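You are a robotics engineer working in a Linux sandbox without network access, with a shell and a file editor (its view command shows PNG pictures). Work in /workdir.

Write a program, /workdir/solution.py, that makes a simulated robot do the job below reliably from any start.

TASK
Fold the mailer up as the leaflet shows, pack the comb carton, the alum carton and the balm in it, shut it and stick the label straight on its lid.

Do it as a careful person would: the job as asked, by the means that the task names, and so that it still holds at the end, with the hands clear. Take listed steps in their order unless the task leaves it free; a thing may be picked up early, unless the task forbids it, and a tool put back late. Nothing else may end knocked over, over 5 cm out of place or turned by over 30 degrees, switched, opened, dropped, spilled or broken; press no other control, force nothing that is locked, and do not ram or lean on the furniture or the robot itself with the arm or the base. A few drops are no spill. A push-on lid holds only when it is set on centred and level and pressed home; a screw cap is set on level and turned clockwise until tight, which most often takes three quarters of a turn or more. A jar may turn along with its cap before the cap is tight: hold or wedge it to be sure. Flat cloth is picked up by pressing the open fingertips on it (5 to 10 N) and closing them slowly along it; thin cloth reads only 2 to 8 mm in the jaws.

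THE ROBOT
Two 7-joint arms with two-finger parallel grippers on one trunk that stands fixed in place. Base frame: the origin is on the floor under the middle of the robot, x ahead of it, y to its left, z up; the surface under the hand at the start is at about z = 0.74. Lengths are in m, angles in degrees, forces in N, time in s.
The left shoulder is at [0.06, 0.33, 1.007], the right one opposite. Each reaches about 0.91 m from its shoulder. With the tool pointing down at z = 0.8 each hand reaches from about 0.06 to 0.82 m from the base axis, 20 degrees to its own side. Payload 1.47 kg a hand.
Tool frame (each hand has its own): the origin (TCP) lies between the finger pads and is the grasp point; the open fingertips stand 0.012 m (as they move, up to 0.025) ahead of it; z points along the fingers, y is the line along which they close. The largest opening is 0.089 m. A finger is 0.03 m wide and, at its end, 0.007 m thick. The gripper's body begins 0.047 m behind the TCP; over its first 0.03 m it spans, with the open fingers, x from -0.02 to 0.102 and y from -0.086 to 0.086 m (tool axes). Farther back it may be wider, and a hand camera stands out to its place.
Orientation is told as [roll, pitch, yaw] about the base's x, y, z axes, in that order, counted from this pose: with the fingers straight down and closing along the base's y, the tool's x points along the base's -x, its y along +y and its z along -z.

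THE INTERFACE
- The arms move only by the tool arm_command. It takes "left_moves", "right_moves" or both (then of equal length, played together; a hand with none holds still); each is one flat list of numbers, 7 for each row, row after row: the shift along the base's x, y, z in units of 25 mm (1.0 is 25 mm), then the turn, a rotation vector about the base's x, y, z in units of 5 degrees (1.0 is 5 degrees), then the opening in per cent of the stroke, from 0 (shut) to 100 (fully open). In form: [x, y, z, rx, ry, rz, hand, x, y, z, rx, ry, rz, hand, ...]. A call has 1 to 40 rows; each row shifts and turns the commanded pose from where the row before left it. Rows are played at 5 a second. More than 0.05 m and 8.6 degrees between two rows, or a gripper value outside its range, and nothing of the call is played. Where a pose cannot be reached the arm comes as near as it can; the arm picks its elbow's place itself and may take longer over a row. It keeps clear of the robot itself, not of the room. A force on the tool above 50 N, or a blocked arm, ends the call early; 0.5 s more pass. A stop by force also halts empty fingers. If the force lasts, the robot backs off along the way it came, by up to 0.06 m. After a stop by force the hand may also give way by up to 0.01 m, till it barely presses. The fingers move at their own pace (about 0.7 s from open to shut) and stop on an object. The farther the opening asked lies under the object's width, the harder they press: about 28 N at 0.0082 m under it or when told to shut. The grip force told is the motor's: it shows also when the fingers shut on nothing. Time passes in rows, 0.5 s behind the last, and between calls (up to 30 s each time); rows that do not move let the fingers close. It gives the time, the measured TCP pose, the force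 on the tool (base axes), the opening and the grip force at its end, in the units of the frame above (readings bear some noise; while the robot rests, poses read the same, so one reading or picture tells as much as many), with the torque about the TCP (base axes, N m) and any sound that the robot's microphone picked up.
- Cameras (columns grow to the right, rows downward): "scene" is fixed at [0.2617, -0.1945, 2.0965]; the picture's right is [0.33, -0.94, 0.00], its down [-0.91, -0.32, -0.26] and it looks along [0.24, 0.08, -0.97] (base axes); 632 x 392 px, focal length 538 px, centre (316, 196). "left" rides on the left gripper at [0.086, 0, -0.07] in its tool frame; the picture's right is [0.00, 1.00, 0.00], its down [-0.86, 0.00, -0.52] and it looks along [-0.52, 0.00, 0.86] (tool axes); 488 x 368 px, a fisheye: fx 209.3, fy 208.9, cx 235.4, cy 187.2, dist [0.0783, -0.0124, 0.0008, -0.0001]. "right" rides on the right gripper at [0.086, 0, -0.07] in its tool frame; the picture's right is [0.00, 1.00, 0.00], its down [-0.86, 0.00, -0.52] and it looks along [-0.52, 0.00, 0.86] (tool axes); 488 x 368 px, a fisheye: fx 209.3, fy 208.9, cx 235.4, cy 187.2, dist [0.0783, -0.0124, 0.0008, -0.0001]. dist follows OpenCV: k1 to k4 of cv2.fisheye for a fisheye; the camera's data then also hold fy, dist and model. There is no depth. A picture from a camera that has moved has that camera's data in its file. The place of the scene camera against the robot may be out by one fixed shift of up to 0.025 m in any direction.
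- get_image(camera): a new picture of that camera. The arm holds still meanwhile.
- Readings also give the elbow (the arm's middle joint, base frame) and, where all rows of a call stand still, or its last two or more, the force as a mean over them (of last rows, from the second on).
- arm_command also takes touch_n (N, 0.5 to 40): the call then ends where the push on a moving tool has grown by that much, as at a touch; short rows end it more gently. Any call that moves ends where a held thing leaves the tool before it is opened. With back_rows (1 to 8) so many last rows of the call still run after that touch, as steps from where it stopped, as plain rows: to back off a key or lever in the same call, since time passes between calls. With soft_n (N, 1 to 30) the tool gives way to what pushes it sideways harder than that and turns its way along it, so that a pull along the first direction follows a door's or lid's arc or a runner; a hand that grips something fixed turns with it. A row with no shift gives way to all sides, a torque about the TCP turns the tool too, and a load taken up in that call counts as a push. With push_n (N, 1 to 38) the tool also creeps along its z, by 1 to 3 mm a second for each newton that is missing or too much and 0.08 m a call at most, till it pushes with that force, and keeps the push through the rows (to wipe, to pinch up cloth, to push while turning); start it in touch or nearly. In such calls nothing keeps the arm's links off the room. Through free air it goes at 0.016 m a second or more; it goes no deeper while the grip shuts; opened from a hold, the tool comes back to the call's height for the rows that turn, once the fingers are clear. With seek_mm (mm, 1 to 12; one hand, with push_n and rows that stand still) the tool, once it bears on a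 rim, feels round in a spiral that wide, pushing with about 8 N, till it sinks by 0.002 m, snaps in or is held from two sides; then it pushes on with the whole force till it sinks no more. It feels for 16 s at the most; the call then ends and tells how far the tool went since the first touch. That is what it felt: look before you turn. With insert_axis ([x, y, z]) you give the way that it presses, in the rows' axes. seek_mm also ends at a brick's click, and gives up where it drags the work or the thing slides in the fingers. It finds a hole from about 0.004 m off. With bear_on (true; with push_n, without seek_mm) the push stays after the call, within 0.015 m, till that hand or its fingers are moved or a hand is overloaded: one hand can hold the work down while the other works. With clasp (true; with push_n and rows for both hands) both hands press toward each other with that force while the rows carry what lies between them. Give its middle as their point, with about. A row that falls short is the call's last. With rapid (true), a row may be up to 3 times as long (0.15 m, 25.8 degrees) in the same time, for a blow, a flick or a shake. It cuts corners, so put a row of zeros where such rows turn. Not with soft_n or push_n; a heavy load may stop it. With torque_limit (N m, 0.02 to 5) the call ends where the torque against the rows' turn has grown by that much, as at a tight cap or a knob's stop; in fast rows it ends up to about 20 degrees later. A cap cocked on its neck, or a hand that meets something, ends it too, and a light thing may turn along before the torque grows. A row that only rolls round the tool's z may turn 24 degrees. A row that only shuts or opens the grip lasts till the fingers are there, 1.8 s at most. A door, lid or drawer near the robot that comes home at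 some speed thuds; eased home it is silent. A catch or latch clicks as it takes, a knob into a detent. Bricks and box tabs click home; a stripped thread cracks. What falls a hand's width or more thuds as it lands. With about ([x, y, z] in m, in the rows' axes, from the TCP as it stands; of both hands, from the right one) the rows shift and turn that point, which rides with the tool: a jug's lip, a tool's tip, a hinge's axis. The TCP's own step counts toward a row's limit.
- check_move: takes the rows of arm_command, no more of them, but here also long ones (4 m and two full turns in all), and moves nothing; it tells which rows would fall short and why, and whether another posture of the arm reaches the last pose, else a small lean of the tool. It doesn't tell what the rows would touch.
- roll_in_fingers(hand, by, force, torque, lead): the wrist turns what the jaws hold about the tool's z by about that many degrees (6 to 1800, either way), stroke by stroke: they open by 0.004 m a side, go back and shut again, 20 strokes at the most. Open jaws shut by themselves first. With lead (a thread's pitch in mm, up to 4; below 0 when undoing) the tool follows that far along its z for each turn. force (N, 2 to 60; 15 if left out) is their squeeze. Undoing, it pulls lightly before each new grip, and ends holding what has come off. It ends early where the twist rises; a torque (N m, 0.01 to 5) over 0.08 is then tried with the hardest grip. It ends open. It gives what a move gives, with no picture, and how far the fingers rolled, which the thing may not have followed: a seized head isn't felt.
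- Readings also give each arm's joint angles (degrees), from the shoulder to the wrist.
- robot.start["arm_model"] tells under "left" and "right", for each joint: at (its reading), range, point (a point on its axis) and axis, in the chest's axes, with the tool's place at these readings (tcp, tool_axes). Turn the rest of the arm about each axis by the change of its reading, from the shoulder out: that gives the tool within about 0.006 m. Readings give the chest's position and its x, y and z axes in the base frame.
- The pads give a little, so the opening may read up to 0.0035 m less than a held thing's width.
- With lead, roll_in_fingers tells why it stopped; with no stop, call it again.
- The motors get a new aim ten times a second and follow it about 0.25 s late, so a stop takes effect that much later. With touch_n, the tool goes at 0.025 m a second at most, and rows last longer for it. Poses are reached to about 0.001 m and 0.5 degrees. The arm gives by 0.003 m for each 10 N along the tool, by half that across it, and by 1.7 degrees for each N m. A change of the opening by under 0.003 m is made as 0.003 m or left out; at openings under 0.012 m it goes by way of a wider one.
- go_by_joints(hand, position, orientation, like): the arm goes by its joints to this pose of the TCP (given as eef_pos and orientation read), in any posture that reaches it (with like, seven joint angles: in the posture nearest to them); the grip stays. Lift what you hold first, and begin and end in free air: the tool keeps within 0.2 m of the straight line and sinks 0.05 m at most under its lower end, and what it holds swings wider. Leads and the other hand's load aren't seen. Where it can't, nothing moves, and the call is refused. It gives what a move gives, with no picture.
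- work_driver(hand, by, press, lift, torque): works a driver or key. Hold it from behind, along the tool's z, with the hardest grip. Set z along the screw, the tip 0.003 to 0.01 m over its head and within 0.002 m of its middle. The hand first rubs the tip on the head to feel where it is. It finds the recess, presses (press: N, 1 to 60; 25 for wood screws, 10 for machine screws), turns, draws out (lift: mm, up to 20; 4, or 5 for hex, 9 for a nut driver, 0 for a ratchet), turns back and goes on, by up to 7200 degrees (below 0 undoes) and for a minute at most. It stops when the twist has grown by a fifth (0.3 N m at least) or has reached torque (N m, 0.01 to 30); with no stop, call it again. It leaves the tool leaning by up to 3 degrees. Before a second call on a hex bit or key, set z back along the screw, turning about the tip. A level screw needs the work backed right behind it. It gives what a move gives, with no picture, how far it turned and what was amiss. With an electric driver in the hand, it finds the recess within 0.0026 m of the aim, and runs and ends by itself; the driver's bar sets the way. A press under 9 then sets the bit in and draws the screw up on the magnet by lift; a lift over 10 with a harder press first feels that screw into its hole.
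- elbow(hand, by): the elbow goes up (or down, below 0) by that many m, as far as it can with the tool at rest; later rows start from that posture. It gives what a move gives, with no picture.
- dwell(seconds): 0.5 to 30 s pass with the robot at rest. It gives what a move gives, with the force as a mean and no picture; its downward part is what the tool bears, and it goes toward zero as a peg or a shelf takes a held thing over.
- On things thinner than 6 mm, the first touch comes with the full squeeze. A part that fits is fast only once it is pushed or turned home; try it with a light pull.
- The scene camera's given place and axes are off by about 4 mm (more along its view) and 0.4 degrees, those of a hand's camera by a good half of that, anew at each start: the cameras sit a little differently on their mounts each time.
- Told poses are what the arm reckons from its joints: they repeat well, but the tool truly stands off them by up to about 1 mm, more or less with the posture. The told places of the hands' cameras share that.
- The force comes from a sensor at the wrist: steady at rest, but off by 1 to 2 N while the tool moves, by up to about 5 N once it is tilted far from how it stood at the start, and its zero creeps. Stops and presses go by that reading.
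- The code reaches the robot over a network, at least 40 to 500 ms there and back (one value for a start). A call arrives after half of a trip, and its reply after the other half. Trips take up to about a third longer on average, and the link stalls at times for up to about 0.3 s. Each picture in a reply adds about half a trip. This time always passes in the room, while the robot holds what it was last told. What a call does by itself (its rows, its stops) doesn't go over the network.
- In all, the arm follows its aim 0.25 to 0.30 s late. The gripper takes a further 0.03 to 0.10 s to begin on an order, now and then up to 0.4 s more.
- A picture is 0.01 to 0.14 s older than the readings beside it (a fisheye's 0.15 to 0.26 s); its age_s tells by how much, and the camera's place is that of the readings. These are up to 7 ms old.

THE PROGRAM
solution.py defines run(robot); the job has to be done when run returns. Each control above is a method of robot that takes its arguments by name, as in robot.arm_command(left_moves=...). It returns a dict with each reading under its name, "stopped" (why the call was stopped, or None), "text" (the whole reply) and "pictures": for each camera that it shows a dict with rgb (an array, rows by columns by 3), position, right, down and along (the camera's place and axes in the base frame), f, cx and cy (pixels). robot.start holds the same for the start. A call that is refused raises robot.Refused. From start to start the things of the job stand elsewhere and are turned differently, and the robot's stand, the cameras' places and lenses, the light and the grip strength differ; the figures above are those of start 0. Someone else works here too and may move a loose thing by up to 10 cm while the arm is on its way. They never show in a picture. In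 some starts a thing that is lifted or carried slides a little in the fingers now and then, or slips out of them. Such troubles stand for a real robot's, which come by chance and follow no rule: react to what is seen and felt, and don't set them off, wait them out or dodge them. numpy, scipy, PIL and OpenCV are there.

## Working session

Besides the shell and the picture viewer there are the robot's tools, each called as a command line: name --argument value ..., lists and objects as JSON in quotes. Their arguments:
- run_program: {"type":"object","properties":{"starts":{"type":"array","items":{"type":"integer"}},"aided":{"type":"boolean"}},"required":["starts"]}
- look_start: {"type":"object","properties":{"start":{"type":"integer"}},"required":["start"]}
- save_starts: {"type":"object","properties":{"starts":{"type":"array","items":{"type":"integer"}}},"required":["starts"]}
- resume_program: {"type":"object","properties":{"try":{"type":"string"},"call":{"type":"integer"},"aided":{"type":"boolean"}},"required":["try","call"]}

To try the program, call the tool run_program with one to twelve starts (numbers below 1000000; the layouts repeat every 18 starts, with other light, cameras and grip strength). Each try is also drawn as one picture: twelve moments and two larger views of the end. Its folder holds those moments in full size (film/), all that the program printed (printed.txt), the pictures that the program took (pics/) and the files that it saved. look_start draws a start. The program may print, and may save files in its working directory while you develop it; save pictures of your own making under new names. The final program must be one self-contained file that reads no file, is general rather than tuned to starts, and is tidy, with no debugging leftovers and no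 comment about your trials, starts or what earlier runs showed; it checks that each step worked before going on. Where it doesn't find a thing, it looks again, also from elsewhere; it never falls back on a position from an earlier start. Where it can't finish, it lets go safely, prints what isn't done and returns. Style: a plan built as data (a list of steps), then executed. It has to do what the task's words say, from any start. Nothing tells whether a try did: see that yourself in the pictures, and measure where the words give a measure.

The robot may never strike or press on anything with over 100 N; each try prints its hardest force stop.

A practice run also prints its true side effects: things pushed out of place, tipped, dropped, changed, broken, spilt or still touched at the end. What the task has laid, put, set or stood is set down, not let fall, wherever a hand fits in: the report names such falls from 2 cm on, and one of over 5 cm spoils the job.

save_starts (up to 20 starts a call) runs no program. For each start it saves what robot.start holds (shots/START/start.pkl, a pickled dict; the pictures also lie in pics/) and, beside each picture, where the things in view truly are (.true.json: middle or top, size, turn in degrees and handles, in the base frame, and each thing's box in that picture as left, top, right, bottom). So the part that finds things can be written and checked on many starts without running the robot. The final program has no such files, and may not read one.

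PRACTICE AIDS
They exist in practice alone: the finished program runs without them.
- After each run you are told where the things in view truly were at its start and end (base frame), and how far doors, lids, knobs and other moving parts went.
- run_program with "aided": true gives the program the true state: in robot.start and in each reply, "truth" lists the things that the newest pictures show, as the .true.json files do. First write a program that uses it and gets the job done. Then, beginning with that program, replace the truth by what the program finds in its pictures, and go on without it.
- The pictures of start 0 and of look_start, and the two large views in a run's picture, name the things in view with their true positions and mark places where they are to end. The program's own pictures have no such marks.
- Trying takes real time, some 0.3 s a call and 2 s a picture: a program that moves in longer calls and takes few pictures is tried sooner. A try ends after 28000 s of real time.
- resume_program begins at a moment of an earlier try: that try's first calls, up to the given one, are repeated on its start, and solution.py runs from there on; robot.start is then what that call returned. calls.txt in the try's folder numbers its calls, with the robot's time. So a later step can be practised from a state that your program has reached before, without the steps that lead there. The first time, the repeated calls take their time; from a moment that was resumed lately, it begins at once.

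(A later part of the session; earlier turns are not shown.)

```bash
cd /workdir/dev; cat src/p2_vision.py src/p3_room.py
```

```text
# ---------------------------------------------------------------- vision

TABLE_COLOUR = np.array([113.0, 140.0, 167.0])


class Camera:
    """What is learned about a camera: its colour gains and how it sits on its mount."""

    def __init__(self, rgb):
        pixels = cv2.blur(rgb, (5, 5))[::3, ::3].reshape(-1, 3).astype(float)
        pixels = pixels[pixels.sum(1) > 200]
        warmth = (pixels[:, 0] - pixels[:, 2]) / pixels.sum(1)
        table = np.median(pixels[warmth < np.percentile(warmth, 5) + 0.04], axis=0)
        self.gains = (TABLE_COLOUR / table).astype(np.float32)
        self.mount = np.zeros(6)    # shift and turn, in the camera's own axes


class View:
    """One picture and the geometry of the camera that took it."""

    def __init__(self, picture, camera):
        self.camera = camera
        self.told_eye = 1000 * np.array(picture["position"])
        self.axes = np.array([picture[name] for name in ("right", "down", "along")])
        self.f = np.array([picture["f"], picture.get("fy", picture["f"])])
        self.centre = np.array([picture["cx"], picture["cy"]])
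        self.fisheye = picture.get("dist")
        rgb = cv2.GaussianBlur(picture["rgb"] * camera.gains, (0, 0), 0.6)
        r, g, b = (rgb / (rgb.sum(2, keepdims=True) + 15)).transpose(2, 0, 1)
        table = (b - r > 0.08) & (g - r > 0.04)
        self.rgb = rgb * (TABLE_COLOUR[1] / np.median(rgb[table, 1]) if table.any() else 1)
        self.images = {name: image.astype(np.float32) for name, image in {
            "card": (r - b) / 0.12,                     # +1 on card, -1 on the table
            "white": (self.rgb.min(2) - 165) / 40,      # +1 on the label, -1 on all else
            "table": table | ((b - r > 0.008) & (abs(self.rgb[..., 1] - 138) < 30)),
            "yellow": (g - b > 0.095) & (g > 0.338) & (r > 0.35),
            "green": (g - b > 0.03) & (g - r > 0.06),
            "red": r - g > 0.13,
        }.items()}

    @property
    def eye(self):
        return self.told_eye + self.camera.mount[:3] @ self.axes

    def project(self, points):
        ray = (points - self.eye) @ self.axes.T
        ray = ray + np.cross(np.radians(self.camera.mount[3:]), ray)
        off_axis = np.maximum(np.hypot(ray[..., 0], ray[..., 1]), 1e-9)
        angle = np.minimum(np.arctan2(off_axis, ray[..., 2]), 1.5)
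        if self.fisheye is None:
            radius = np.tan(angle)
        else:
            radius = angle * np.polyval([*self.fisheye[::-1], 1], angle ** 2)
        return self.centre + self.f * ray[..., :2] * (radius / off_axis)[..., None]

    def shows(self, pixels):
        inside = ((pixels > 4) & (pixels < np.array(self.rgb.shape[1::-1]) - 5)).all(-1)
        return inside & (np.linalg.norm(pixels - self.centre, axis=-1) < 1.12 * self.f[0])

    def sample(self, image, pixels):
        """The image's values at a 2-D array of pixels; zero where the picture shows nothing."""
        values = cv2.remap(self.images[image], pixels.astype(np.float32), None, cv2.INTER_LINEAR)
        values[~self.shows(pixels)] = 0
        return values


class Edges(NamedTuple):
    """Rim points of a shape, with the pixels at which a view shows them and the normals there."""
    view: View
    rim: np.ndarray
    pixels: np.ndarray
    normals: np.ndarray

    def errors(self, shape, state):
        return ((self.view.project(shape.points(state, self.rim)) - self.pixels)
                * self.normals).sum(1)


def find_edges(shape, state, view, reach, image="card"):
    """Seek, up to `reach` pixels across the silhouette, where the image falls from +1 to -1."""
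    rim, points, tangents, outward = shape.contour(state, view)
    pixels = view.project(points)
    if not len(rim):
        return Edges(view, rim, pixels, pixels)
    normals = unit(view.project(points + tangents) - pixels)[:, ::-1] * [1, -1]
    normals *= np.sign(((view.project(points + outward) - pixels) * normals).sum(1))[:, None]
    steps = np.arange(-reach - 3, reach + 4)
    q = view.sample(image, pixels[:, None] + steps[:, None] * normals[:, None])
    inner, outer = (q[:, :-5] + q[:, 1:-4]) / 2, (q[:, 4:-1] + q[:, 5:]) / 2
    before, after, level = q[:, 2:-3], q[:, 3:-2], (inner + outer) / 2
    falls = (inner > 0.4) & (outer < -0.45) & (before >= level) & (after < level)
    offsets = np.where(falls, steps[2:-3] + (before - level) / np.abs(before - after + 1e-6), 999)
    offset = offsets[np.arange(len(rim)), np.abs(offsets).argmin(1)]
    found = np.abs(offset) <= reach
    return Edges(view, rim[found], (pixels + offset[:, None] * normals)[found], normals[found])


def fit(shape, state, views, slack, cameras=(), image="card", reaches=(10, 6, 4, 3, 2)):
    """Fit the state's entries named in `slack` (how far each may be off) to the views.

    The mounts of the given cameras are fitted too. Returns the state and, for each
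    of these entries, how uncertain it remains.
    """
    state, names = dict(state), list(slack)

    def put(values):
        state.update(zip(names, values))
        for camera, mount in zip(cameras, values[len(names):].reshape(-1, 6)):
            camera.mount = mount

    def errors(values):
        put(values)
        return np.concatenate([e.errors(shape, state) for e in edges])

    prior = np.concatenate([[state.get(name, 0.0) for name in names], np.zeros(6 * len(cameras))])
    spread = np.array([*slack.values(), *[3, 3, 3, 0.3, 0.3, 0.3] * len(cameras)])
    values = prior
    for reach in reaches:
        edges = [find_edges(shape, state, view, reach, image) for view in views]
        error = errors(values)
        slopes = np.array([(errors(values + 0.01 * step) - error) / 0.01
                           for step in np.diag(spread)]).T
        change = np.zeros(len(values))
        for _ in range(4):
            weights = 1 / (1 + ((error + slopes @ change) / (0.2 * reach)) ** 2)
            stiffness = slopes.T @ (slopes * weights[:, None]) + np.eye(len(values))
            change = -np.linalg.solve(stiffness,
                                      slopes.T @ (weights * error) + (values - prior) / spread)
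        values = values + change * spread
        put(values)
    return state, dict(zip(names, spread * np.sqrt(np.diag(np.linalg.inv(stiffness)))))


def agreement(shape, state, views, image="card"):
    """How many rim points the views confirm, and at how many they show bare table instead."""
    confirmed = denied = 0
    for view in views:
        confirmed += len(find_edges(shape, state, view, 2, image).rim)
        _, points, _, outward = shape.contour(state, view)
        if len(points):
            depth = np.linalg.norm(points - view.eye, axis=1, keepdims=True) / view.f[0]
            within = view.project(points - outward * depth * np.array([1, 3])[:, None, None])
            denied += (view.sample(image, within).max(0) < -0.6).sum()
    return confirmed, denied


def search(shape, state, views, radius, turn, step, image="card"):
    """The best place for the shape on a level grid around the state."""
    shifts = np.arange(-radius, radius + 1, step)
    shifts = np.array([(x, y, 0) for x in shifts for y in shifts])
    origin = np.array([state["x"], state["y"], TABLE])
    extent = np.linalg.norm((shape.points(state) - origin)[:, :2], axis=1).max()
    probes = []
    for view in views:
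        _, points, _, outward = shape.contour(state, view, everywhere=True)
        some = slice(None, None, len(points) // 50 + 1)
        probes.append((view, points[some] - origin, step * outward[some]))
    best = (-np.inf, state)
    for angle in span(-turn, turn, np.degrees(2 * step / extent)):
        R, score = rot(Z, angle).T, np.zeros(len(shifts))
        for view, points, outward in probes:
            for sign in (1, -1):
                pixels = view.project(origin + shifts[:, None] + (points - sign * outward) @ R)
                score += sign * view.sample(image, pixels).clip(-1, 1).sum(1)
        x, y, _ = origin + shifts[score.argmax()]
        if score.max() > best[0]:
            best = (score.max(), {**state, "x": x, "y": y, "yaw": wrap(state["yaw"] + angle)})
    return best[1]


# ---------------------------------------------------------------- things on the table

class Good(NamedTuple):
    name: str
    colour: str
    length: float
    width: float
    place: tuple    # where its middle is let go in the box (u, v, z)


GOOD_HEIGHT = 16.0
COMB = Good("comb carton", "yellow", 110, 28, (0, -6, 23))
ALUM = Good("alum carton", "green", 60, 36, (-27, 1, 28))
BALM = Good("balm", "red", 53, 53, (27, 1, 28))
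GOODS = (COMB, ALUM, BALM)
FEEDER_TOP = 75.0


class Grid:
    """Level cells around a point, for looking at the table from straight above."""

    def __init__(self, x, y, half_x, half_y, cell):
        self.corner, self.cell = np.array([x - half_x, y - half_y]), cell
        self.xy = self.corner + cell * np.indices(
            (int(2 * half_x / cell), int(2 * half_y / cell))).transpose(1, 2, 0)

    def seen(self, views, image, z):
        """Each view's image at the cells, were they at this height above the table."""
        points = np.dstack([self.xy, np.full(self.xy.shape[:2], TABLE + z)])
        return np.array([view.sample(image, view.project(points)) for view in views])

    def index(self, points):
        index = np.rint((points[..., :2] - self.corner) / self.cell).astype(int)
        return np.clip(index, 0, np.array(self.xy.shape[:2]) - 1)

    def at(self, values, points):
        index = self.index(points)
        return values[index[..., 0], index[..., 1]]

    def hull(self, points):
        """Which cells lie within the convex hull of the points."""
        corners = cv2.convexHull(self.index(points)[:, ::-1].astype(np.int32))
        return cv2.fillConvexPoly(np.zeros(self.xy.shape[:2], np.uint8), corners, 1) > 0

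    def depth(self, mask):
        """How far each cell lies inside the mask."""
        return self.cell * cv2.distanceTransform(np.uint8(mask), cv2.DIST_L2, 5).clip(0, 999)

    def closed(self, mask, radius):
        return self.depth(self.depth(~mask) <= radius) > radius

    @staticmethod
    def blobs(mask):
        count, labels = cv2.connectedComponents(np.uint8(mask))
        return sorted((labels == k for k in range(1, count)), key=np.sum, reverse=True)


class Room:
    """Where the table is, and how far each spot is from the tall things that stand on it."""

    def __init__(self, views, blank):
        grid = self.grid = Grid(550, 0, 450, 750, 4)
        bare = grid.seen(views, "table", 0).max(0) > 0.5
        points = MAILER.points(blank)
        card = np.any([grid.hull(points[MAILER.owner == k]) for k in range(len(MAILER.panels))], 0)
        free = grid.closed(bare | card, 12)
        self.inside = grid.depth(grid.hull(grid.xy[grid.blobs(free)[0] & bare]))
        blocked = (self.inside > 12) & ~free
        tall = [blob for blob in grid.blobs(blocked) if grid.depth(blob).max() > 42]
        self.clear = grid.depth(~np.any(tall + [np.zeros_like(free)], 0))


def find_good(good, views, room, z=GOOD_HEIGHT / 2):
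    """The frame of a good, its x along its length, from the view that shows most of it."""
    grid, found = Grid(550, 100, 400, 600, 2), []
    on_table = room.grid.at(room.inside, grid.xy) > 0
    for view, image in zip(views, grid.seen(views, good.colour, z)):
        for blob in grid.blobs(grid.closed((image > 0.5) & on_table, 6))[:3]:
            (x, y), (a, b), angle = cv2.minAreaRect(grid.xy[blob].astype(np.float32))
            misfit = abs(max(a, b) - good.length) + abs(min(a, b) - good.width)
            if min(a, b) > good.width - 8 and max(a, b) > good.length - 10 and misfit < 45:
                far = np.linalg.norm(view.eye - (x, y, TABLE))
                found.append((misfit + far / 30, Frame(x, y, angle + 90 * (b > a))))
    return min(found, key=lambda entry: entry[0])[1] if found else None


def find_label(views, x, y, radius):
    """The frame of the label on its feeder: x along its length, y toward the feeder."""
    label = search(LABEL, dict(x=x, y=y, yaw=0, z=FEEDER_TOP), views, radius, 90, 6, "white")
    label, _ = fit(LABEL, label, views, dict(x=8, y=8, yaw=15), image="white")
    if agreement(LABEL, label, views, "white")[0] < 40:
        return None

    def shade(frame):
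        spots = frame.point([[(u, v, FEEDER_TOP) for u in (-40, 0, 40) for v in (40, 70, 100)]])
        return sum(view.sample("white", view.project(spots)).sum() for view in views)

    return min((Frame(label["x"], label["y"], wrap(label["yaw"] + turn)) for turn in (0, 180)),
               key=shade)
```

```bash
cd /workdir/dev; cat src/p4_motion.py src/p5_job.py
```

```text
# ---------------------------------------------------------------- motion

FULL_OPENING = 88.8
WRIST = 247.0    # from the tool centre point back to the wrist


class Rig:
    """The robot's two arms, and its latest reply."""

    def __init__(self, robot):
        self.robot, self.reply = robot, robot.start

    def call(self, control, **arguments):
        try:
            self.reply = getattr(self.robot, control)(**arguments)
        except self.robot.Refused as refusal:
            raise Trouble(f"{control} was refused: {refusal}") from refusal

    def move(self, paths, step=40.0, turn=8.0, **options):
        """Play one list of poses for each hand, in straight rows, and check that they arrive."""
        rows, aims = {hand: [] for hand in paths}, [hand.aim for hand in paths]
        for goals in zip(*paths.values()):
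            legs = [(goal.p - aim.p, Rotation.from_matrix(goal.R @ aim.R.T).as_rotvec(degrees=True))
                    for aim, goal in zip(aims, goals)]
            count = max(1, *(int(np.ceil(max(np.linalg.norm(shift) / step,
                                             np.linalg.norm(spin) / turn))) for shift, spin in legs))
            for hand, goal, (shift, spin) in zip(paths, goals, legs):
                opening = min(100, 100 * goal.w / FULL_OPENING)
                rows[hand] += [[*(shift / count / 25), *(spin / count / 5), opening]] * count
            aims = goals
        for first in range(0, max(map(len, rows.values())), 40):
            self.call("arm_command", **options, **{
                f"{hand.name}_moves": np.ravel(own[first:first + 40]).tolist()
                for hand, own in rows.items()})
            if self.reply["stopped"]:
                break
        stop = self.reply["stopped"]
        astray = any(hand.strayed_from(aim) for hand, aim in zip(paths, aims))
        for hand, aim in zip(paths, aims):
            hand.aim = aim
            if stop or astray or "push_n" in options:
                hand.resync()
        if stop and "left the tool" in stop and not any(hand.carries for hand in paths):
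            return self.move({hand: hand.rest_of(path) for hand, path in paths.items()},
                             step, turn, **options)
        need(not stop, stop)
        need(not astray or "push_n" in options, "a hand fell short of its pose")


class Hand:
    def __init__(self, rig, side):
        self.rig, self.side, self.name = rig, side, "left" if side == LEFT else "right"
        self.shoulder = np.array([60.0, -330.0 * side, 1007.0])
        self.aim = self.pose            # the pose last asked for
        self.zero = np.zeros(3)         # the force reading in free air
        self.holds = None               # how it keeps the mailer in place: "press" or "grip"
        self.carries = None             # the good or the label in its fingers

    def reading(self, name):
        return np.array(self.rig.reply[f"{self.name}_{name}"], float)

    @property
    def pose(self):
        R = Rotation.from_euler("xyz", self.reading("orientation"), degrees=True).as_matrix()
        opening = min(FULL_OPENING, 1000 * self.reading("opening"))
        return Pose(1000 * self.reading("eef_pos"), R @ DOWN, opening)

    @property
    def force(self):
        return self.reading("contact_force") - self.zero

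    def tips(self, spot=(0, 0, 0)):
        p, R, w = self.pose
        return p + R @ (np.asarray(spot) + fingers_ahead(w) * Z)

    def resync(self):
        self.aim = self.pose.opened(self.aim.w)

    def strayed_from(self, pose):
        turned = Rotation.from_matrix(self.pose.R @ pose.R.T).magnitude()
        return np.linalg.norm(self.pose.p - pose.p) > 10 or np.degrees(turned) > 4

    def rest_of(self, path):
        return path[np.argmin([np.linalg.norm(pose.p - self.aim.p) for pose in path]):]

    def go(self, *poses, **options):
        self.rig.move({self: poses}, **options)

    def shift(self, shift, **options):
        self.go(self.aim.plus(shift), **options)

    def withdraw(self, distance):
        self.shift(-distance * self.aim.R[:, 2])

    def grip(self, w):
        self.go(self.aim.opened(w))

    def push(self, force, direction, *poses, **options):
        """Push with this force, at rest or on the way through the poses."""
        self.go(*(poses or [self.aim] * 7), insert_axis=list(map(float, direction)),
                push_n=float(np.clip(force - self.zero @ direction, 1, 38)), **options)

    def ease_off(self, shift):
        """Leave a push, during which the arm's true aim has crept on."""
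        row = [*(np.asarray(shift) / 75), 0, 0, 0, min(100, 100 * self.aim.w / FULL_OPENING)]
        self.rig.call("arm_command", **{f"{self.name}_moves": np.tile(row, 3).tolist()})
        self.resync()

    def lean_and_twist(self, pose):
        """The tool's lean from upright, and the bearing of its camera as the wrist can reach it."""
        back = -pose.R[:, 2]
        lean = unit(np.cross(Z, back)) * np.arccos(np.clip(back[2], -1, 1))
        arm = bearing(pose.p + WRIST * back - self.shoulder)
        return lean, arm + wrap(bearing(Rotation.from_rotvec(-lean).apply(pose.R[:, 0])) - arm)

    def crossing(self, goal, height):
        """Poses that rise to this height and lead over the goal, within the wrist's range."""
        first, last = (pose.plus(Z * max(0, TABLE + height - pose.p[2])) for pose in (self.aim, goal))
        (lean0, twist0), (lean1, twist1) = map(self.lean_and_twist, (first, last))
        return [first] + [
            Pose(first.p + part * (last.p - first.p),
                 Rotation.from_rotvec(lean0 + part * (lean1 - lean0)).as_matrix()
                 @ tool(Z, heading(twist0 + part * (twist1 - twist0))), goal.w)
            for part in np.linspace(0, 1, int(abs(twist1 - twist0) / 30) + 2)[1:]]

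    def fly(self, goal, height):
        """Go to a pose in free air by way of this height, with the elbow up."""
        self.go(*self.crossing(goal, height))
        arm = unit(self.aim.p - WRIST * self.aim.R[:, 2] - self.shoulder)
        elbow, level = 1000 * self.reading("elbow") - self.shoulder, unit(np.cross(Z, arm))
        if abs(elbow @ level) > 0.27 * (elbow @ np.cross(arm, level)):
            self.rig.call("elbow", hand=self.name, by=0.3)
        self.resync()
        self.go(goal)
        self.zero = self.reading("contact_force")

    def go_home(self):
        """Go by the joints to a posture with the elbow up and the camera ahead."""
        s = self.side
        self.rig.call("go_by_joints", hand=self.name, position=[0.46, -0.29 * s, 1.03],
                      orientation=[0, 0, 180], like=[10 * s, -15, 0, 115, 0, 80, 10 * s])
        self.resync()
        self.grip(0)


# ---------------------------------------------------------------- the workplace

SQUARE = -90.0    # the mailer's yaw when its front wall faces the robot


class Job:
    """The hands, the cameras and all that has been seen so far."""

    def __init__(self, robot):
        self.rig = Rig(robot)
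        self.hands = {side: Hand(self.rig, side) for side in SIDES}
        self.cameras = {hand.name: Camera(robot.start["pictures"][hand.name]["rgb"])
                        for hand in self.hands.values()}
        self.mailer = {}      # its state, as last seen
        self.folds = {}       # the angles that its creased panels are expected at
        self.room = None
        self.goods = {}       # the frame of each good on the table
        self.feeder = None    # the frame of the label on its feeder
        self.packed = []
        self.views = []

    @property
    def box(self):
        return Frame(self.mailer["x"], self.mailer["y"], self.mailer["yaw"])

    def photograph(self, *sides):
        self.rig.call("dwell", seconds=0.5)
        self.views = []
        for side in sides or SIDES:
            name = self.hands[side].name
            self.rig.call("get_image", camera=name)
            self.views.append(View(self.rig.reply["pictures"][name], self.cameras[name]))
        return self.views

    def expect(self, folds):
        self.folds.update(folds)
        self.mailer.update(folds)

    def look(self, *unsure):
        """Find the mailer's place and folds anew; the unsure panels may be at any angle."""
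        views = self.photograph()
        state = {**self.mailer, **self.folds}
        slack = {"x": 4, "y": 4, "yaw": 2, "lid": 2, **{name: 4 for name in self.folds}}

        def merit(candidate):
            confirmed, denied = agreement(MAILER, candidate, views)
            return confirmed - 2 * denied

        for moved in (False, True):
            if moved:
                state = search(MAILER, state, views, 120, 30, 8)
            for name in unsure:
                angles = sorted(range(-25, 116, 5), key=lambda a: abs(a - state.get(name, 0)))
                state[name] = max(angles, key=lambda angle: merit({**state, name: angle}))
                slack[name] = 5
            state, _ = fit(MAILER, state, views, slack)
            confirmed, denied = agreement(MAILER, state, views)
            if confirmed > 30 + 4 * denied:
                self.mailer = state
                self.folds.update({name: state[name] for name in unsure})
                return
        raise Trouble("the mailer does not look as expected")

    def fly(self, side, pose):
        """Take a hand over everything on the table to a pose given in the base frame."""
        top = MAILER.points(self.mailer)[:, 2].max() - TABLE
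        self.let_go(side)
        self.hands[side].fly(pose, max(top, FEEDER_TOP) + 50)

    def stand_off(self, *sides):
        """Lift hands clear of the mailer, to where their cameras see it."""
        for s in sides:
            spot = (max(self.mailer["x"] - 20, 400), self.mailer["y"] - 190 * s, TABLE + 240)
            pose = tips_at(spot, leaning(15, -s * Y, -s * Y))
            if self.hands[s].strayed_from(pose):
                self.fly(s, pose)

    def let_go(self, side):
        hand = self.hands[side]
        if hand.holds == "press":
            hand.ease_off(12 * Z)
            hand.grip(0)
        elif hand.holds == "grip":
            hand.grip(40)
        if hand.holds:
            hand.holds = None
            hand.withdraw(80)

    def press_down(self, s, u, v, w, force):
        """Pin the mailer to the table with the fingertips of hand s."""
        hand, R = self.hands[s], leaning(12, s * X, s * X)

        def above(z, opening=0):
            return self.box(tips_at((u, v, CARD + z), R, opening, (15, 0, 0)))

        self.fly(s, above(85))
        self.look()
        hand.go(above(85), above(9))
        hand.go(above(6, w), above(1.5, w))
        hand.holds = "press"
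        hand.push(force, -Z, bear_on=True)
        need(hand.force[2] > force / 2, "the fingers found nothing to press on")

    def grip_front_wall(self, s, u):
        """Hold the mailer by its front wall with hand s, its floor lightly on the table."""
        hand = self.hands[s]
        if hand.holds == "grip":
            return

        def at(v, z, w):
            return self.box(tips_at((s * u, v - FLOOR_V, z), leaning(15, s * X, s * X), w))

        self.fly(s, at(-6, 85, 44))
        self.look("front")
        hand.go(at(-6, 75, 44), at(-6, 30, 44))
        hand.go(at(0, 30, 14))
        hand.holds = "grip"
        hand.grip(0)
        need(1 < hand.pose.w < 5, "the fingers missed the front wall")
        hand.push(4, -Z)
        self.expect({"front": 90})
        self.look()

    def press_side_wall(self, s):
        """Pin the box to the table by the top of a side wall."""
        hand = self.hands[s]
        if hand.holds == "press":
            return

        def above(z):
            return self.box(tips_at((s * 84.7, -20, WALL_TOP + z),
                                    leaning(22, s * X, s * X), 16, (-6, 0, 0)))

        self.fly(s, above(50).plus(self.box.R @ (s * 30, -20, 0)))
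        self.look()
        hand.go(above(12))
        hand.go(above(4))
        hand.holds = "press"
        hand.push(18, -Z, bear_on=True)
        need(hand.force[2] > 9, "the fingers found no wall to press on")
        self.look()
```

```bash
cd /workdir/dev; cat src/p6_prepare.py src/p7_fold.py
```

```text
# ---------------------------------------------------------------- getting ready

class Station(NamedTuple):
    """What a stage of the work asks of the mailer's place, in the mailer's frame."""
    best_x: float
    room: list       # the outline that tall things must stay out of
    footing: list    # spots that need the table under them


FLOOR_CORNERS = [(u, v) for u in (-83, 83) for v in (-40, 40)]
FOR_BACK_WALL = Station(440, [(-225, -48), (-120, -112), (120, -112), (225, -48), (225, 48),
                              (135, 110), (190, 170), (190, 285), (-70, 285), (-225, 48)],
                        FLOOR_CORNERS)
FOR_FRONT_WALL = Station(480, [(-225, -48), (-120, -112), (0, -190), (130, -190), (225, -48),
                               (225, 48), (130, 150), (-130, 150), (-225, 48)],
                         FLOOR_CORNERS + [(32, -128)])
FOR_THE_REST = Station(465, [(-225, -48), (-170, -110), (170, -110), (250, -70), (250, 95),
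                             (130, 200), (-130, 170), (-225, 48)], FLOOR_CORNERS)
STATIONS = (FOR_BACK_WALL, FOR_FRONT_WALL, FOR_THE_REST)


def on_table(spots):
    return np.c_[spots, np.zeros(len(spots))]


def best_place(room, station):
    """The (x, y, yaw) nearest to the best for the arms at which the station's needs are met."""
    corners = on_table(station.room)
    outline = np.linspace(corners, np.roll(corners, 1, 0), 12).reshape(-1, 3)

    def cost(place):
        frame = Frame(*place)
        cramped = 10 - room.grid.at(room.clear, frame.point(outline)).min()
        overhang = 12 - room.grid.at(room.inside, frame.point(on_table(station.footing))).min()
        return (20 * (max(0, cramped) + max(0, overhang))
                + np.hypot(place[0] - station.best_x, 0.6 * place[1]))

    return np.array(min(((x, y, SQUARE) for x in range(280, 600, 5) for y in range(-60, 220, 5)),
                        key=cost), float)


def drag_route(job, goal):
    """Places (x, y, yaw) that take the flat mailer to the goal without touching tall things."""
    start = np.array([job.mailer[name] for name in ("x", "y", "yaw")])
    rim = MAILER.points(dict(x=0, y=0, yaw=0))[::12] - TABLE * Z
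    room, routes = job.room, []
    turn = wrap(goal[2] - start[2])
    for turn in [turn, turn - 360 * np.sign(turn)][:1 + (abs(turn) > 140)]:
        end = np.array([*goal[:2], start[2] + turn])
        for shift in 20 * (np.indices((11, 11)).reshape(2, -1).T - 5):
            via = (start + end)[:2] / 2 + shift
            for parts in ((0.5, 0.5), (0, 1)):
                stops = [start, *([*via, start[2] + part * turn] for part in parts), end]
                routes.append(np.vstack([np.linspace(a, b, 12)[1:] for a, b in zip(stops, stops[1:])]))

    def cost(route):
        clear = np.array([room.grid.at(room.clear, Frame(*place).point(rim)).min() for place in route])
        overhang = 70 - room.grid.at(room.inside, route)
        length = np.linalg.norm(np.diff([start, *route], axis=0), axis=1).sum()
        return length + 10 * ((18 - clear).clip(0).sum() + overhang.clip(0).sum())

    return min(routes, key=cost)


def survey(job):
    """Find everything, and calibrate the hand cameras on the flat mailer."""
    views = [View(job.rig.robot.start["pictures"][name], camera)
             for name, camera in job.cameras.items()] if job.room is None else []
    for hand in job.hands.values():
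        hand.go_home()
    views += job.photograph()
    job.mailer = search(MAILER, dict(x=440, y=40, yaw=SQUARE), job.views, 280, 180, 14)
    close = []
    for s, hand in job.hands.items():
        middle = np.array([np.clip(job.mailer["x"], 420, 500), job.mailer["y"], TABLE])
        for twist, out in ((85, 20), (0, 60), (-110, 70)):
            toward = heading(s * twist)
            job.fly(s, tips_at(middle + (0, -s * out, 200), leaning(8, toward, toward)))
            close += job.photograph(s)
        job.stand_off(s)
    close += job.photograph()
    job.mailer, _ = fit(MAILER, job.mailer, close, dict(x=20, y=20, yaw=10))
    job.mailer, _ = fit(MAILER, job.mailer, close, dict(x=20, y=20, yaw=10),
                        list(job.cameras.values()), reaches=(6, 4, 3, 2, 2))
    job.room = Room(views + close, job.mailer)
    for view in close:
        confirmed, denied = agreement(MAILER, job.mailer, [view])
        need(confirmed > 10 * denied, "the mailer was not seen lying flat and still")
    job.goods = {good: find_good(good, views + close, job.room) for good in GOODS}
    job.feeder = find_label(views[1::2], 460, -330, 240)


def drag(job, route):
    """Slide the mailer through the places under the left hand's fingertips."""
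    hand, box, flat = job.hands[LEFT], job.box, job.mailer.get("back", 0) < 20
    turn = route[-1][2] - box.yaw
    camera = heading(-30 - turn / 2 - box.yaw) if flat else -X
    pose = tips_at((0, 0 if flat else 4, CARD + 1.5), tool(Z, camera), 84 if flat else 14)
    job.stand_off(RIGHT)
    job.fly(LEFT, box(pose.plus(85 * Z)))
    job.look()
    need(np.linalg.norm(job.box.origin - box.origin) < 15, "the mailer has been moved")
    hand.go(job.box(pose.plus(10 * Z)))
    hand.go(job.box(pose))
    hand.holds = "press"
    hand.push(10, -Z)
    grasp = Pose(job.box.local(hand.aim.p), job.box.R.T @ hand.aim.R, hand.aim.w)
    hand.go(*(Frame(*place)(grasp) for place in route), step=12, turn=4)
    job.mailer.update(x=route[-1][0], y=route[-1][1], yaw=wrap(route[-1][2]))
    job.let_go(LEFT)
    job.look()


def bring_to(job, station):
    """Make sure that the mailer lies where the next stage has room."""
    goal = best_place(job.room, station)
    for _ in range(4):
        box, flat = job.box, job.mailer.get("back", 0) < 20
        askew = abs(wrap(box.yaw - SQUARE)) > (3 if flat else 12)
        if np.linalg.norm(box.origin[:2] - goal[:2]) < 9 and not askew:
            return
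        if flat:
            clear_the_way(job, drag_route(job, goal))
        drag(job, drag_route(job, goal) if flat else [goal])
    raise Trouble("the mailer does not follow the fingers")


def clear_the_way(job, route):
    """Set aside the goods that lie where the mailer and the fingers will pass."""
    room, grid = job.room, job.room.grid
    rim = MAILER.points(dict(x=0, y=0, yaw=0))[::6] - TABLE * Z
    areas = [Frame(*place).point(rim) for place in route[::2]]
    areas += [Frame(*best_place(room, stage)).point(on_table(stage.room)) for stage in STATIONS]
    aside = grid.depth(~np.any([grid.hull(area) for area in areas], 0))
    for good in GOODS:
        frame = job.goods[good]
        ends = frame.point([((good.length - good.width) / 2 * s, 0, 0) for s in SIDES])
        if grid.at(aside, ends).min() > good.width / 2 + 8:
            continue
        margin = np.min([aside - 20, room.clear - 110, room.inside - 25] + [
            np.linalg.norm(grid.xy - job.goods[other].origin[:2], axis=2) - other.length / 2 - 35
            for other in GOODS if other != good], 0) - good.length / 2
        reach = np.linalg.norm(grid.xy - job.hands[LEFT].shoulder[:2], axis=2)
        cost = (np.linalg.norm(grid.xy - frame.origin[:2], axis=2)
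                + 20 * ((-margin).clip(0) + (abs(reach - 440) - 130).clip(0)))
        shift = np.array([*(grid.xy.reshape(-1, 2)[cost.argmin()] - frame.origin[:2]), 0])
        set_aside(job, good, frame.origin + shift)


# ---------------------------------------------------------------- folding the tray
#
# Card springs back by almost half of its fold, so each panel is bent well past upright.

def trace(job, hand, pose_at, angles, **options):
    """Take a hand through the poses, given in the mailer's frame, for these fold angles."""
    box = job.box
    hand.go(*(box(pose_at(angle)) for angle in angles), **options)


def lift_edge(job, crease, spot, out, camera, force, angles):
    """Bend a flat panel up by the friction of the right hand's pad against its cut edge."""
    hand, out, spot = job.hands[RIGHT], unit(out), np.array(spot, float)
    R = leaning(5, out, camera)
    pad = (0, 25 * np.sign(R[:, 1] @ out), 0)
    beside = tips_at(spot + 8 * out + 2 * Z, R, 50, pad)
    job.fly(RIGHT, job.box(beside.plus(45 * Z)))
    job.look()
    box = job.box
    hand.go(box(beside))
    hand.push(5, -Z)
    for _ in range(4):
        hand.push(9, box.R @ -out)
        if hand.force @ box.R @ out > 6.5 and (box.local(hand.tips(pad)) - spot) @ out < 2:
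            break
    for a, b in zip(angles, angles[1:]):
        rise = box.R @ (crease.swing(b, spot) - crease.swing(a, spot))
        hand.push(force, box.R @ rot(crease.axis, (a + b) / 2) @ -out, hand.aim.plus(rise), step=4)
    hand.ease_off(box.R @ (35 * out - 5 * Z))
    hand.shift(30 * Z)


def start_back_wall(job):
    if job.hands[LEFT].holds is None:
        job.press_down(LEFT, -25, -2, 0, 25)
    lift_edge(job, Crease((0, FLOOR_V, CARD / 2), Y), (90, 180.6, 0), (0.337, 0.941, 0),
              np.array([0.941, -0.337, 0]), 6, (0, 10, 25, 42, 60))
    job.look("back")
    need(job.mailer["back"] > 16, "the back wall stayed flat")


def fold_back_wall(job):
    hand, crease = job.hands[RIGHT], Crease((50, FLOOR_V, CARD / 2), Y)

    def behind_lid(angle):
        spot = crease.at(angle, ramp(angle, (90, 168), (125, 110)),
                         ramp(angle, (0, 30), (40, 26), (88, 1.5)))
        return tips_at(spot, leaning(38, X, Y), 0, (-15, ramp(angle, (90, -7), (105, 7)), 0))

    first = min(job.mailer["back"] - 6, 30)
    job.fly(RIGHT, job.box(behind_lid(first).plus(55 * X)))
    if job.mailer["back"] < 34:
        if job.hands[LEFT].holds is None:
            job.press_down(LEFT, -25, -2, 0, 25)
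        trace(job, hand, behind_lid, [*span(first, 76), 76, *span(76, 30, 10)])
        job.expect({"back": 37})
    job.press_down(LEFT, -190, 0, 52, 25)
    job.look()
    trace(job, hand, behind_lid, [*span(30, 143), 143, *span(143, 55, 10)])
    hand.shift(job.box.R @ (65, 0, 20))
    job.expect({"back": 66})
    job.stand_off(RIGHT)
    job.look("back")
    need(job.mailer["back"] > 57, "the back wall sprang back")


def start_front_wall(job):
    if job.hands[LEFT].holds is None:
        job.press_down(LEFT, -25, 5, 0, 25)
    lift_edge(job, Crease((32, -FLOOR_V, CARD / 2), -Y), (32, -110, 0), -Y, X, 9, (0, 12, 26, 42))
    job.look("front")
    need(job.mailer["front"] > 9, "the front wall stayed flat")


def fold_front_wall(job):
    hand, crease = job.hands[RIGHT], Crease((32, -FLOOR_V, CARD / 2), -Y)

    def scooping(spot):
        return tips_at(spot, leaning(35, -Y, X), 26, (0, 13, 0))

    def shoving(angle):
        lean = ramp(angle, (30, 52), (45, 50), (90, 22), (140, 8))
        R = tool((0.2, -sin(lean), cos(lean)), X)
        return tips_at(crease.at(angle, 57.5), R, 0, leading_corner(R, 0, crease.inward(angle)))

    if job.mailer["front"] < 34:
        if job.hands[LEFT].holds is None:
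            job.press_down(LEFT, -25, 5, 0, 25)
        job.fly(RIGHT, job.box(scooping((32, -130, 30))))
        trace(job, hand, scooping, [(32, -125, 20), (32, -125, 6), (32, -107, 6)] + [
            crease.at(angle, 66.5) + (0, 4, -6) for angle in (20, 30, 45, 60, 75, 75)])
        hand.shift(job.box.R @ (0, -65, -20))
        job.expect({"front": 38})
    job.press_down(LEFT, -160, 0, 64, 25)
    job.fly(RIGHT, job.box(shoving(25).plus((0, -30, 10))))
    job.look("front")
    trace(job, hand, shoving, [*span(25, 155), 155, *span(155, 70, 10)])
    hand.shift(job.box.R @ (0, -15, 70))
    job.expect({"front": 76, ("front ear", LEFT): -20, ("front ear", RIGHT): -20})
    job.stand_off(RIGHT)
    job.look("front")
    need(job.mailer["front"] > 66, "the front wall sprang back")


def sweep_ear(job, s, ear, behind_ear, away, last):
    """Turn an ear in with the flat of the shut fingers, coming from its outer face."""
    hand = job.hands[s]
    job.fly(s, job.box(behind_ear(-25).plus((s * 54, away, 50))))
    job.look()
    hand.go(job.box(behind_ear(-25).plus((s * 4, away, 0))))
    trace(job, hand, behind_ear, [*span(-25, last, 10), last, *span(last, last / 2, 15)])
    hand.shift(job.box.R @ (s * 40, 0, 60))
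    job.expect({ear: 82})
    job.look(ear)
    need(job.mailer[ear] > 58, "the ear sprang back")


def fold_back_ear(job, s):
    wall = Crease((s * 80, FLOOR_V, CARD / 2), Y)

    def behind_ear(angle):
        lean = ramp(angle, (0, job.mailer["back"] - 2), (30, 63))
        height = ramp(angle, (-20, 34), (30, 26), (90, 17), (140, 16), (170, 17))
        crease = Crease(wall.at(lean, height, 0), s * X, wall.inward(lean))
        return blade(slanted(s, 38, ramp(angle, (40, 0), (90, 12)), -s * X),
                     crease.at(angle, ramp(angle, (90, 29), (150, 25))), crease.inward(angle))

    job.stand_off(s)
    job.press_down(-s, -s * 35, 6, 36, 20)    # the spread knuckles keep both walls from following
    job.look("back", "front")
    sweep_ear(job, s, ("back ear", s), behind_ear, 10, 160)


def fold_front_ear(job, s):
    crease = Crease((s * 80, -FLOOR_V, 27), s * X, Y)

    def behind_ear(angle):
        return blade(slanted(s, 35, 0, -s * X), crease.at(angle, 29), crease.inward(angle))

    job.grip_front_wall(-s, 52)
    sweep_ear(job, s, ("front ear", s), behind_ear, -10, 172)


def rolling(s, angle):
    """The hand's pose while the inner wall points at this angle: 0 flat, 90 up, 270 home."""
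    lean = ramp(angle, (120, 40), (180, 20), (215, 10), (240, 0))
    R = rot(Y, s * lean) @ tool((0, -ramp(angle, (60, 0), (140, 0.2)), 1), Y)
    outer = np.sign(R[0, 1]) * s
    if angle <= 90:
        slack = max(0, 35 * np.tan(np.radians(40 - angle)))
        spot = Crease((s * 83.2, -15, CARD / 2), s * X).at(angle, 100, CARD / 2 + slack)
        return tips_at(spot, R, 0, (0, -7 * outer, 0))
    spot = Crease((s * 79.7, -15, 67), s * X).at(angle, ramp(angle, (90, 34.5), (150, 47)), 5)
    w = ramp(angle, (90, 0), (140, 48))
    if angle >= 180:
        w = (ramp(angle, (225, 84.7), (245, 88)) - s * spot[0]) / cos(lean)
    spot += Z * ramp(angle, (245, 0), (262, 6), (270, 6), (275, 3))
    spot -= R[:, 2] * ramp(angle, (60, 0), (140, 3))
    return tips_at(spot, R, w, (0, -outer * (w / 2 + ramp(angle, (150, 7), (170, 0))), 0))


def roll_side(job, s):
    """Raise a side wall over the ears, roll its inner half down and lock its tab."""
    hand, holder = job.hands[s], job.hands[-s]
    first_side = ("outer", -s) not in job.folds
    pivot, tilt, first, grip_u = (218, 11, 35, 52) if first_side else (85, 22, 52, 38)
    job.stand_off(s)
    job.grip_front_wall(-s, grip_u)

    # The holder tilts the mailer, so that the other hand gets under the flat side.
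    edge, R = Crease((-s * pivot, 0, 0), s * X), rolling(s, 0).R
    end = edge.swing(tilt, np.array([s * 219, -15, 0]))

    def under(out, up):
        return job.box(tips_at(end + (s * out, 0, up), R, 0, (0, -7 * s * np.sign(R[0, 1]), 0)))

    def tilted(angle):
        return Pose(edge.swing(angle, job.box.local(level.p)),
                    rot(edge.axis, angle) @ job.box.R.T @ level.R, 0)

    level = holder.aim
    job.fly(s, under(40, 10))
    trace(job, holder, tilted, span(0, tilt))
    hand.go(under(20, -40), under(-12, -42))
    job.rig.move({hand: [job.box(rolling(s, first))], holder: [level]}, step=8)
    for a, b in ((first, 140), (140, 245), (245, 275)):
        trace(job, hand, lambda angle: rolling(s, angle), [*span(a, b, 8 if b < 250 else 3), b])
    hand.grip(0)
    pinched = hand.pose.w
    hand.grip(30)
    hand.shift(45 * Z)
    upright = tool((0, -0.1, 1), Y)
    hand.go(*(job.box(tips_at((s * 80, -10, z), upright)) for z in (85, 72)))
    hand.push(10, -Z)
    hand.ease_off(40 * Z)
    job.expect({("outer", s): 89.5, ("top", s): 86, ("inner", s): 94})
    job.stand_off(s)
    job.look(("outer", s))
    need(pinched < 17 and job.mailer["outer", s] > 82, "the side wall did not lock")


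def stand_back_wall(job):
    hand, crease = job.hands[RIGHT], Crease((50, FLOOR_V, CARD / 2), Y)

    def behind_lid(angle):
        spot = crease.at(angle, 170, CARD / 2 + 25 * cos(angle))
        return tips_at(spot, slanted(RIGHT, 38, 0, Y), 0, (-15, 0, 0))

    job.stand_off(RIGHT)
    job.grip_front_wall(LEFT, 38)
    first = job.mailer["back"] - 6
    job.fly(RIGHT, job.box(behind_lid(first).plus(70 * X)))
    trace(job, hand, behind_lid, [*span(first, 96), 96, *span(96, 70)])
    hand.shift(job.box.R @ (90, 0, 0))
    job.expect({"back": 90})
    job.stand_off(*SIDES)
    job.look("back")
    need(job.mailer["back"] > 85, "the back wall sprang back")
```

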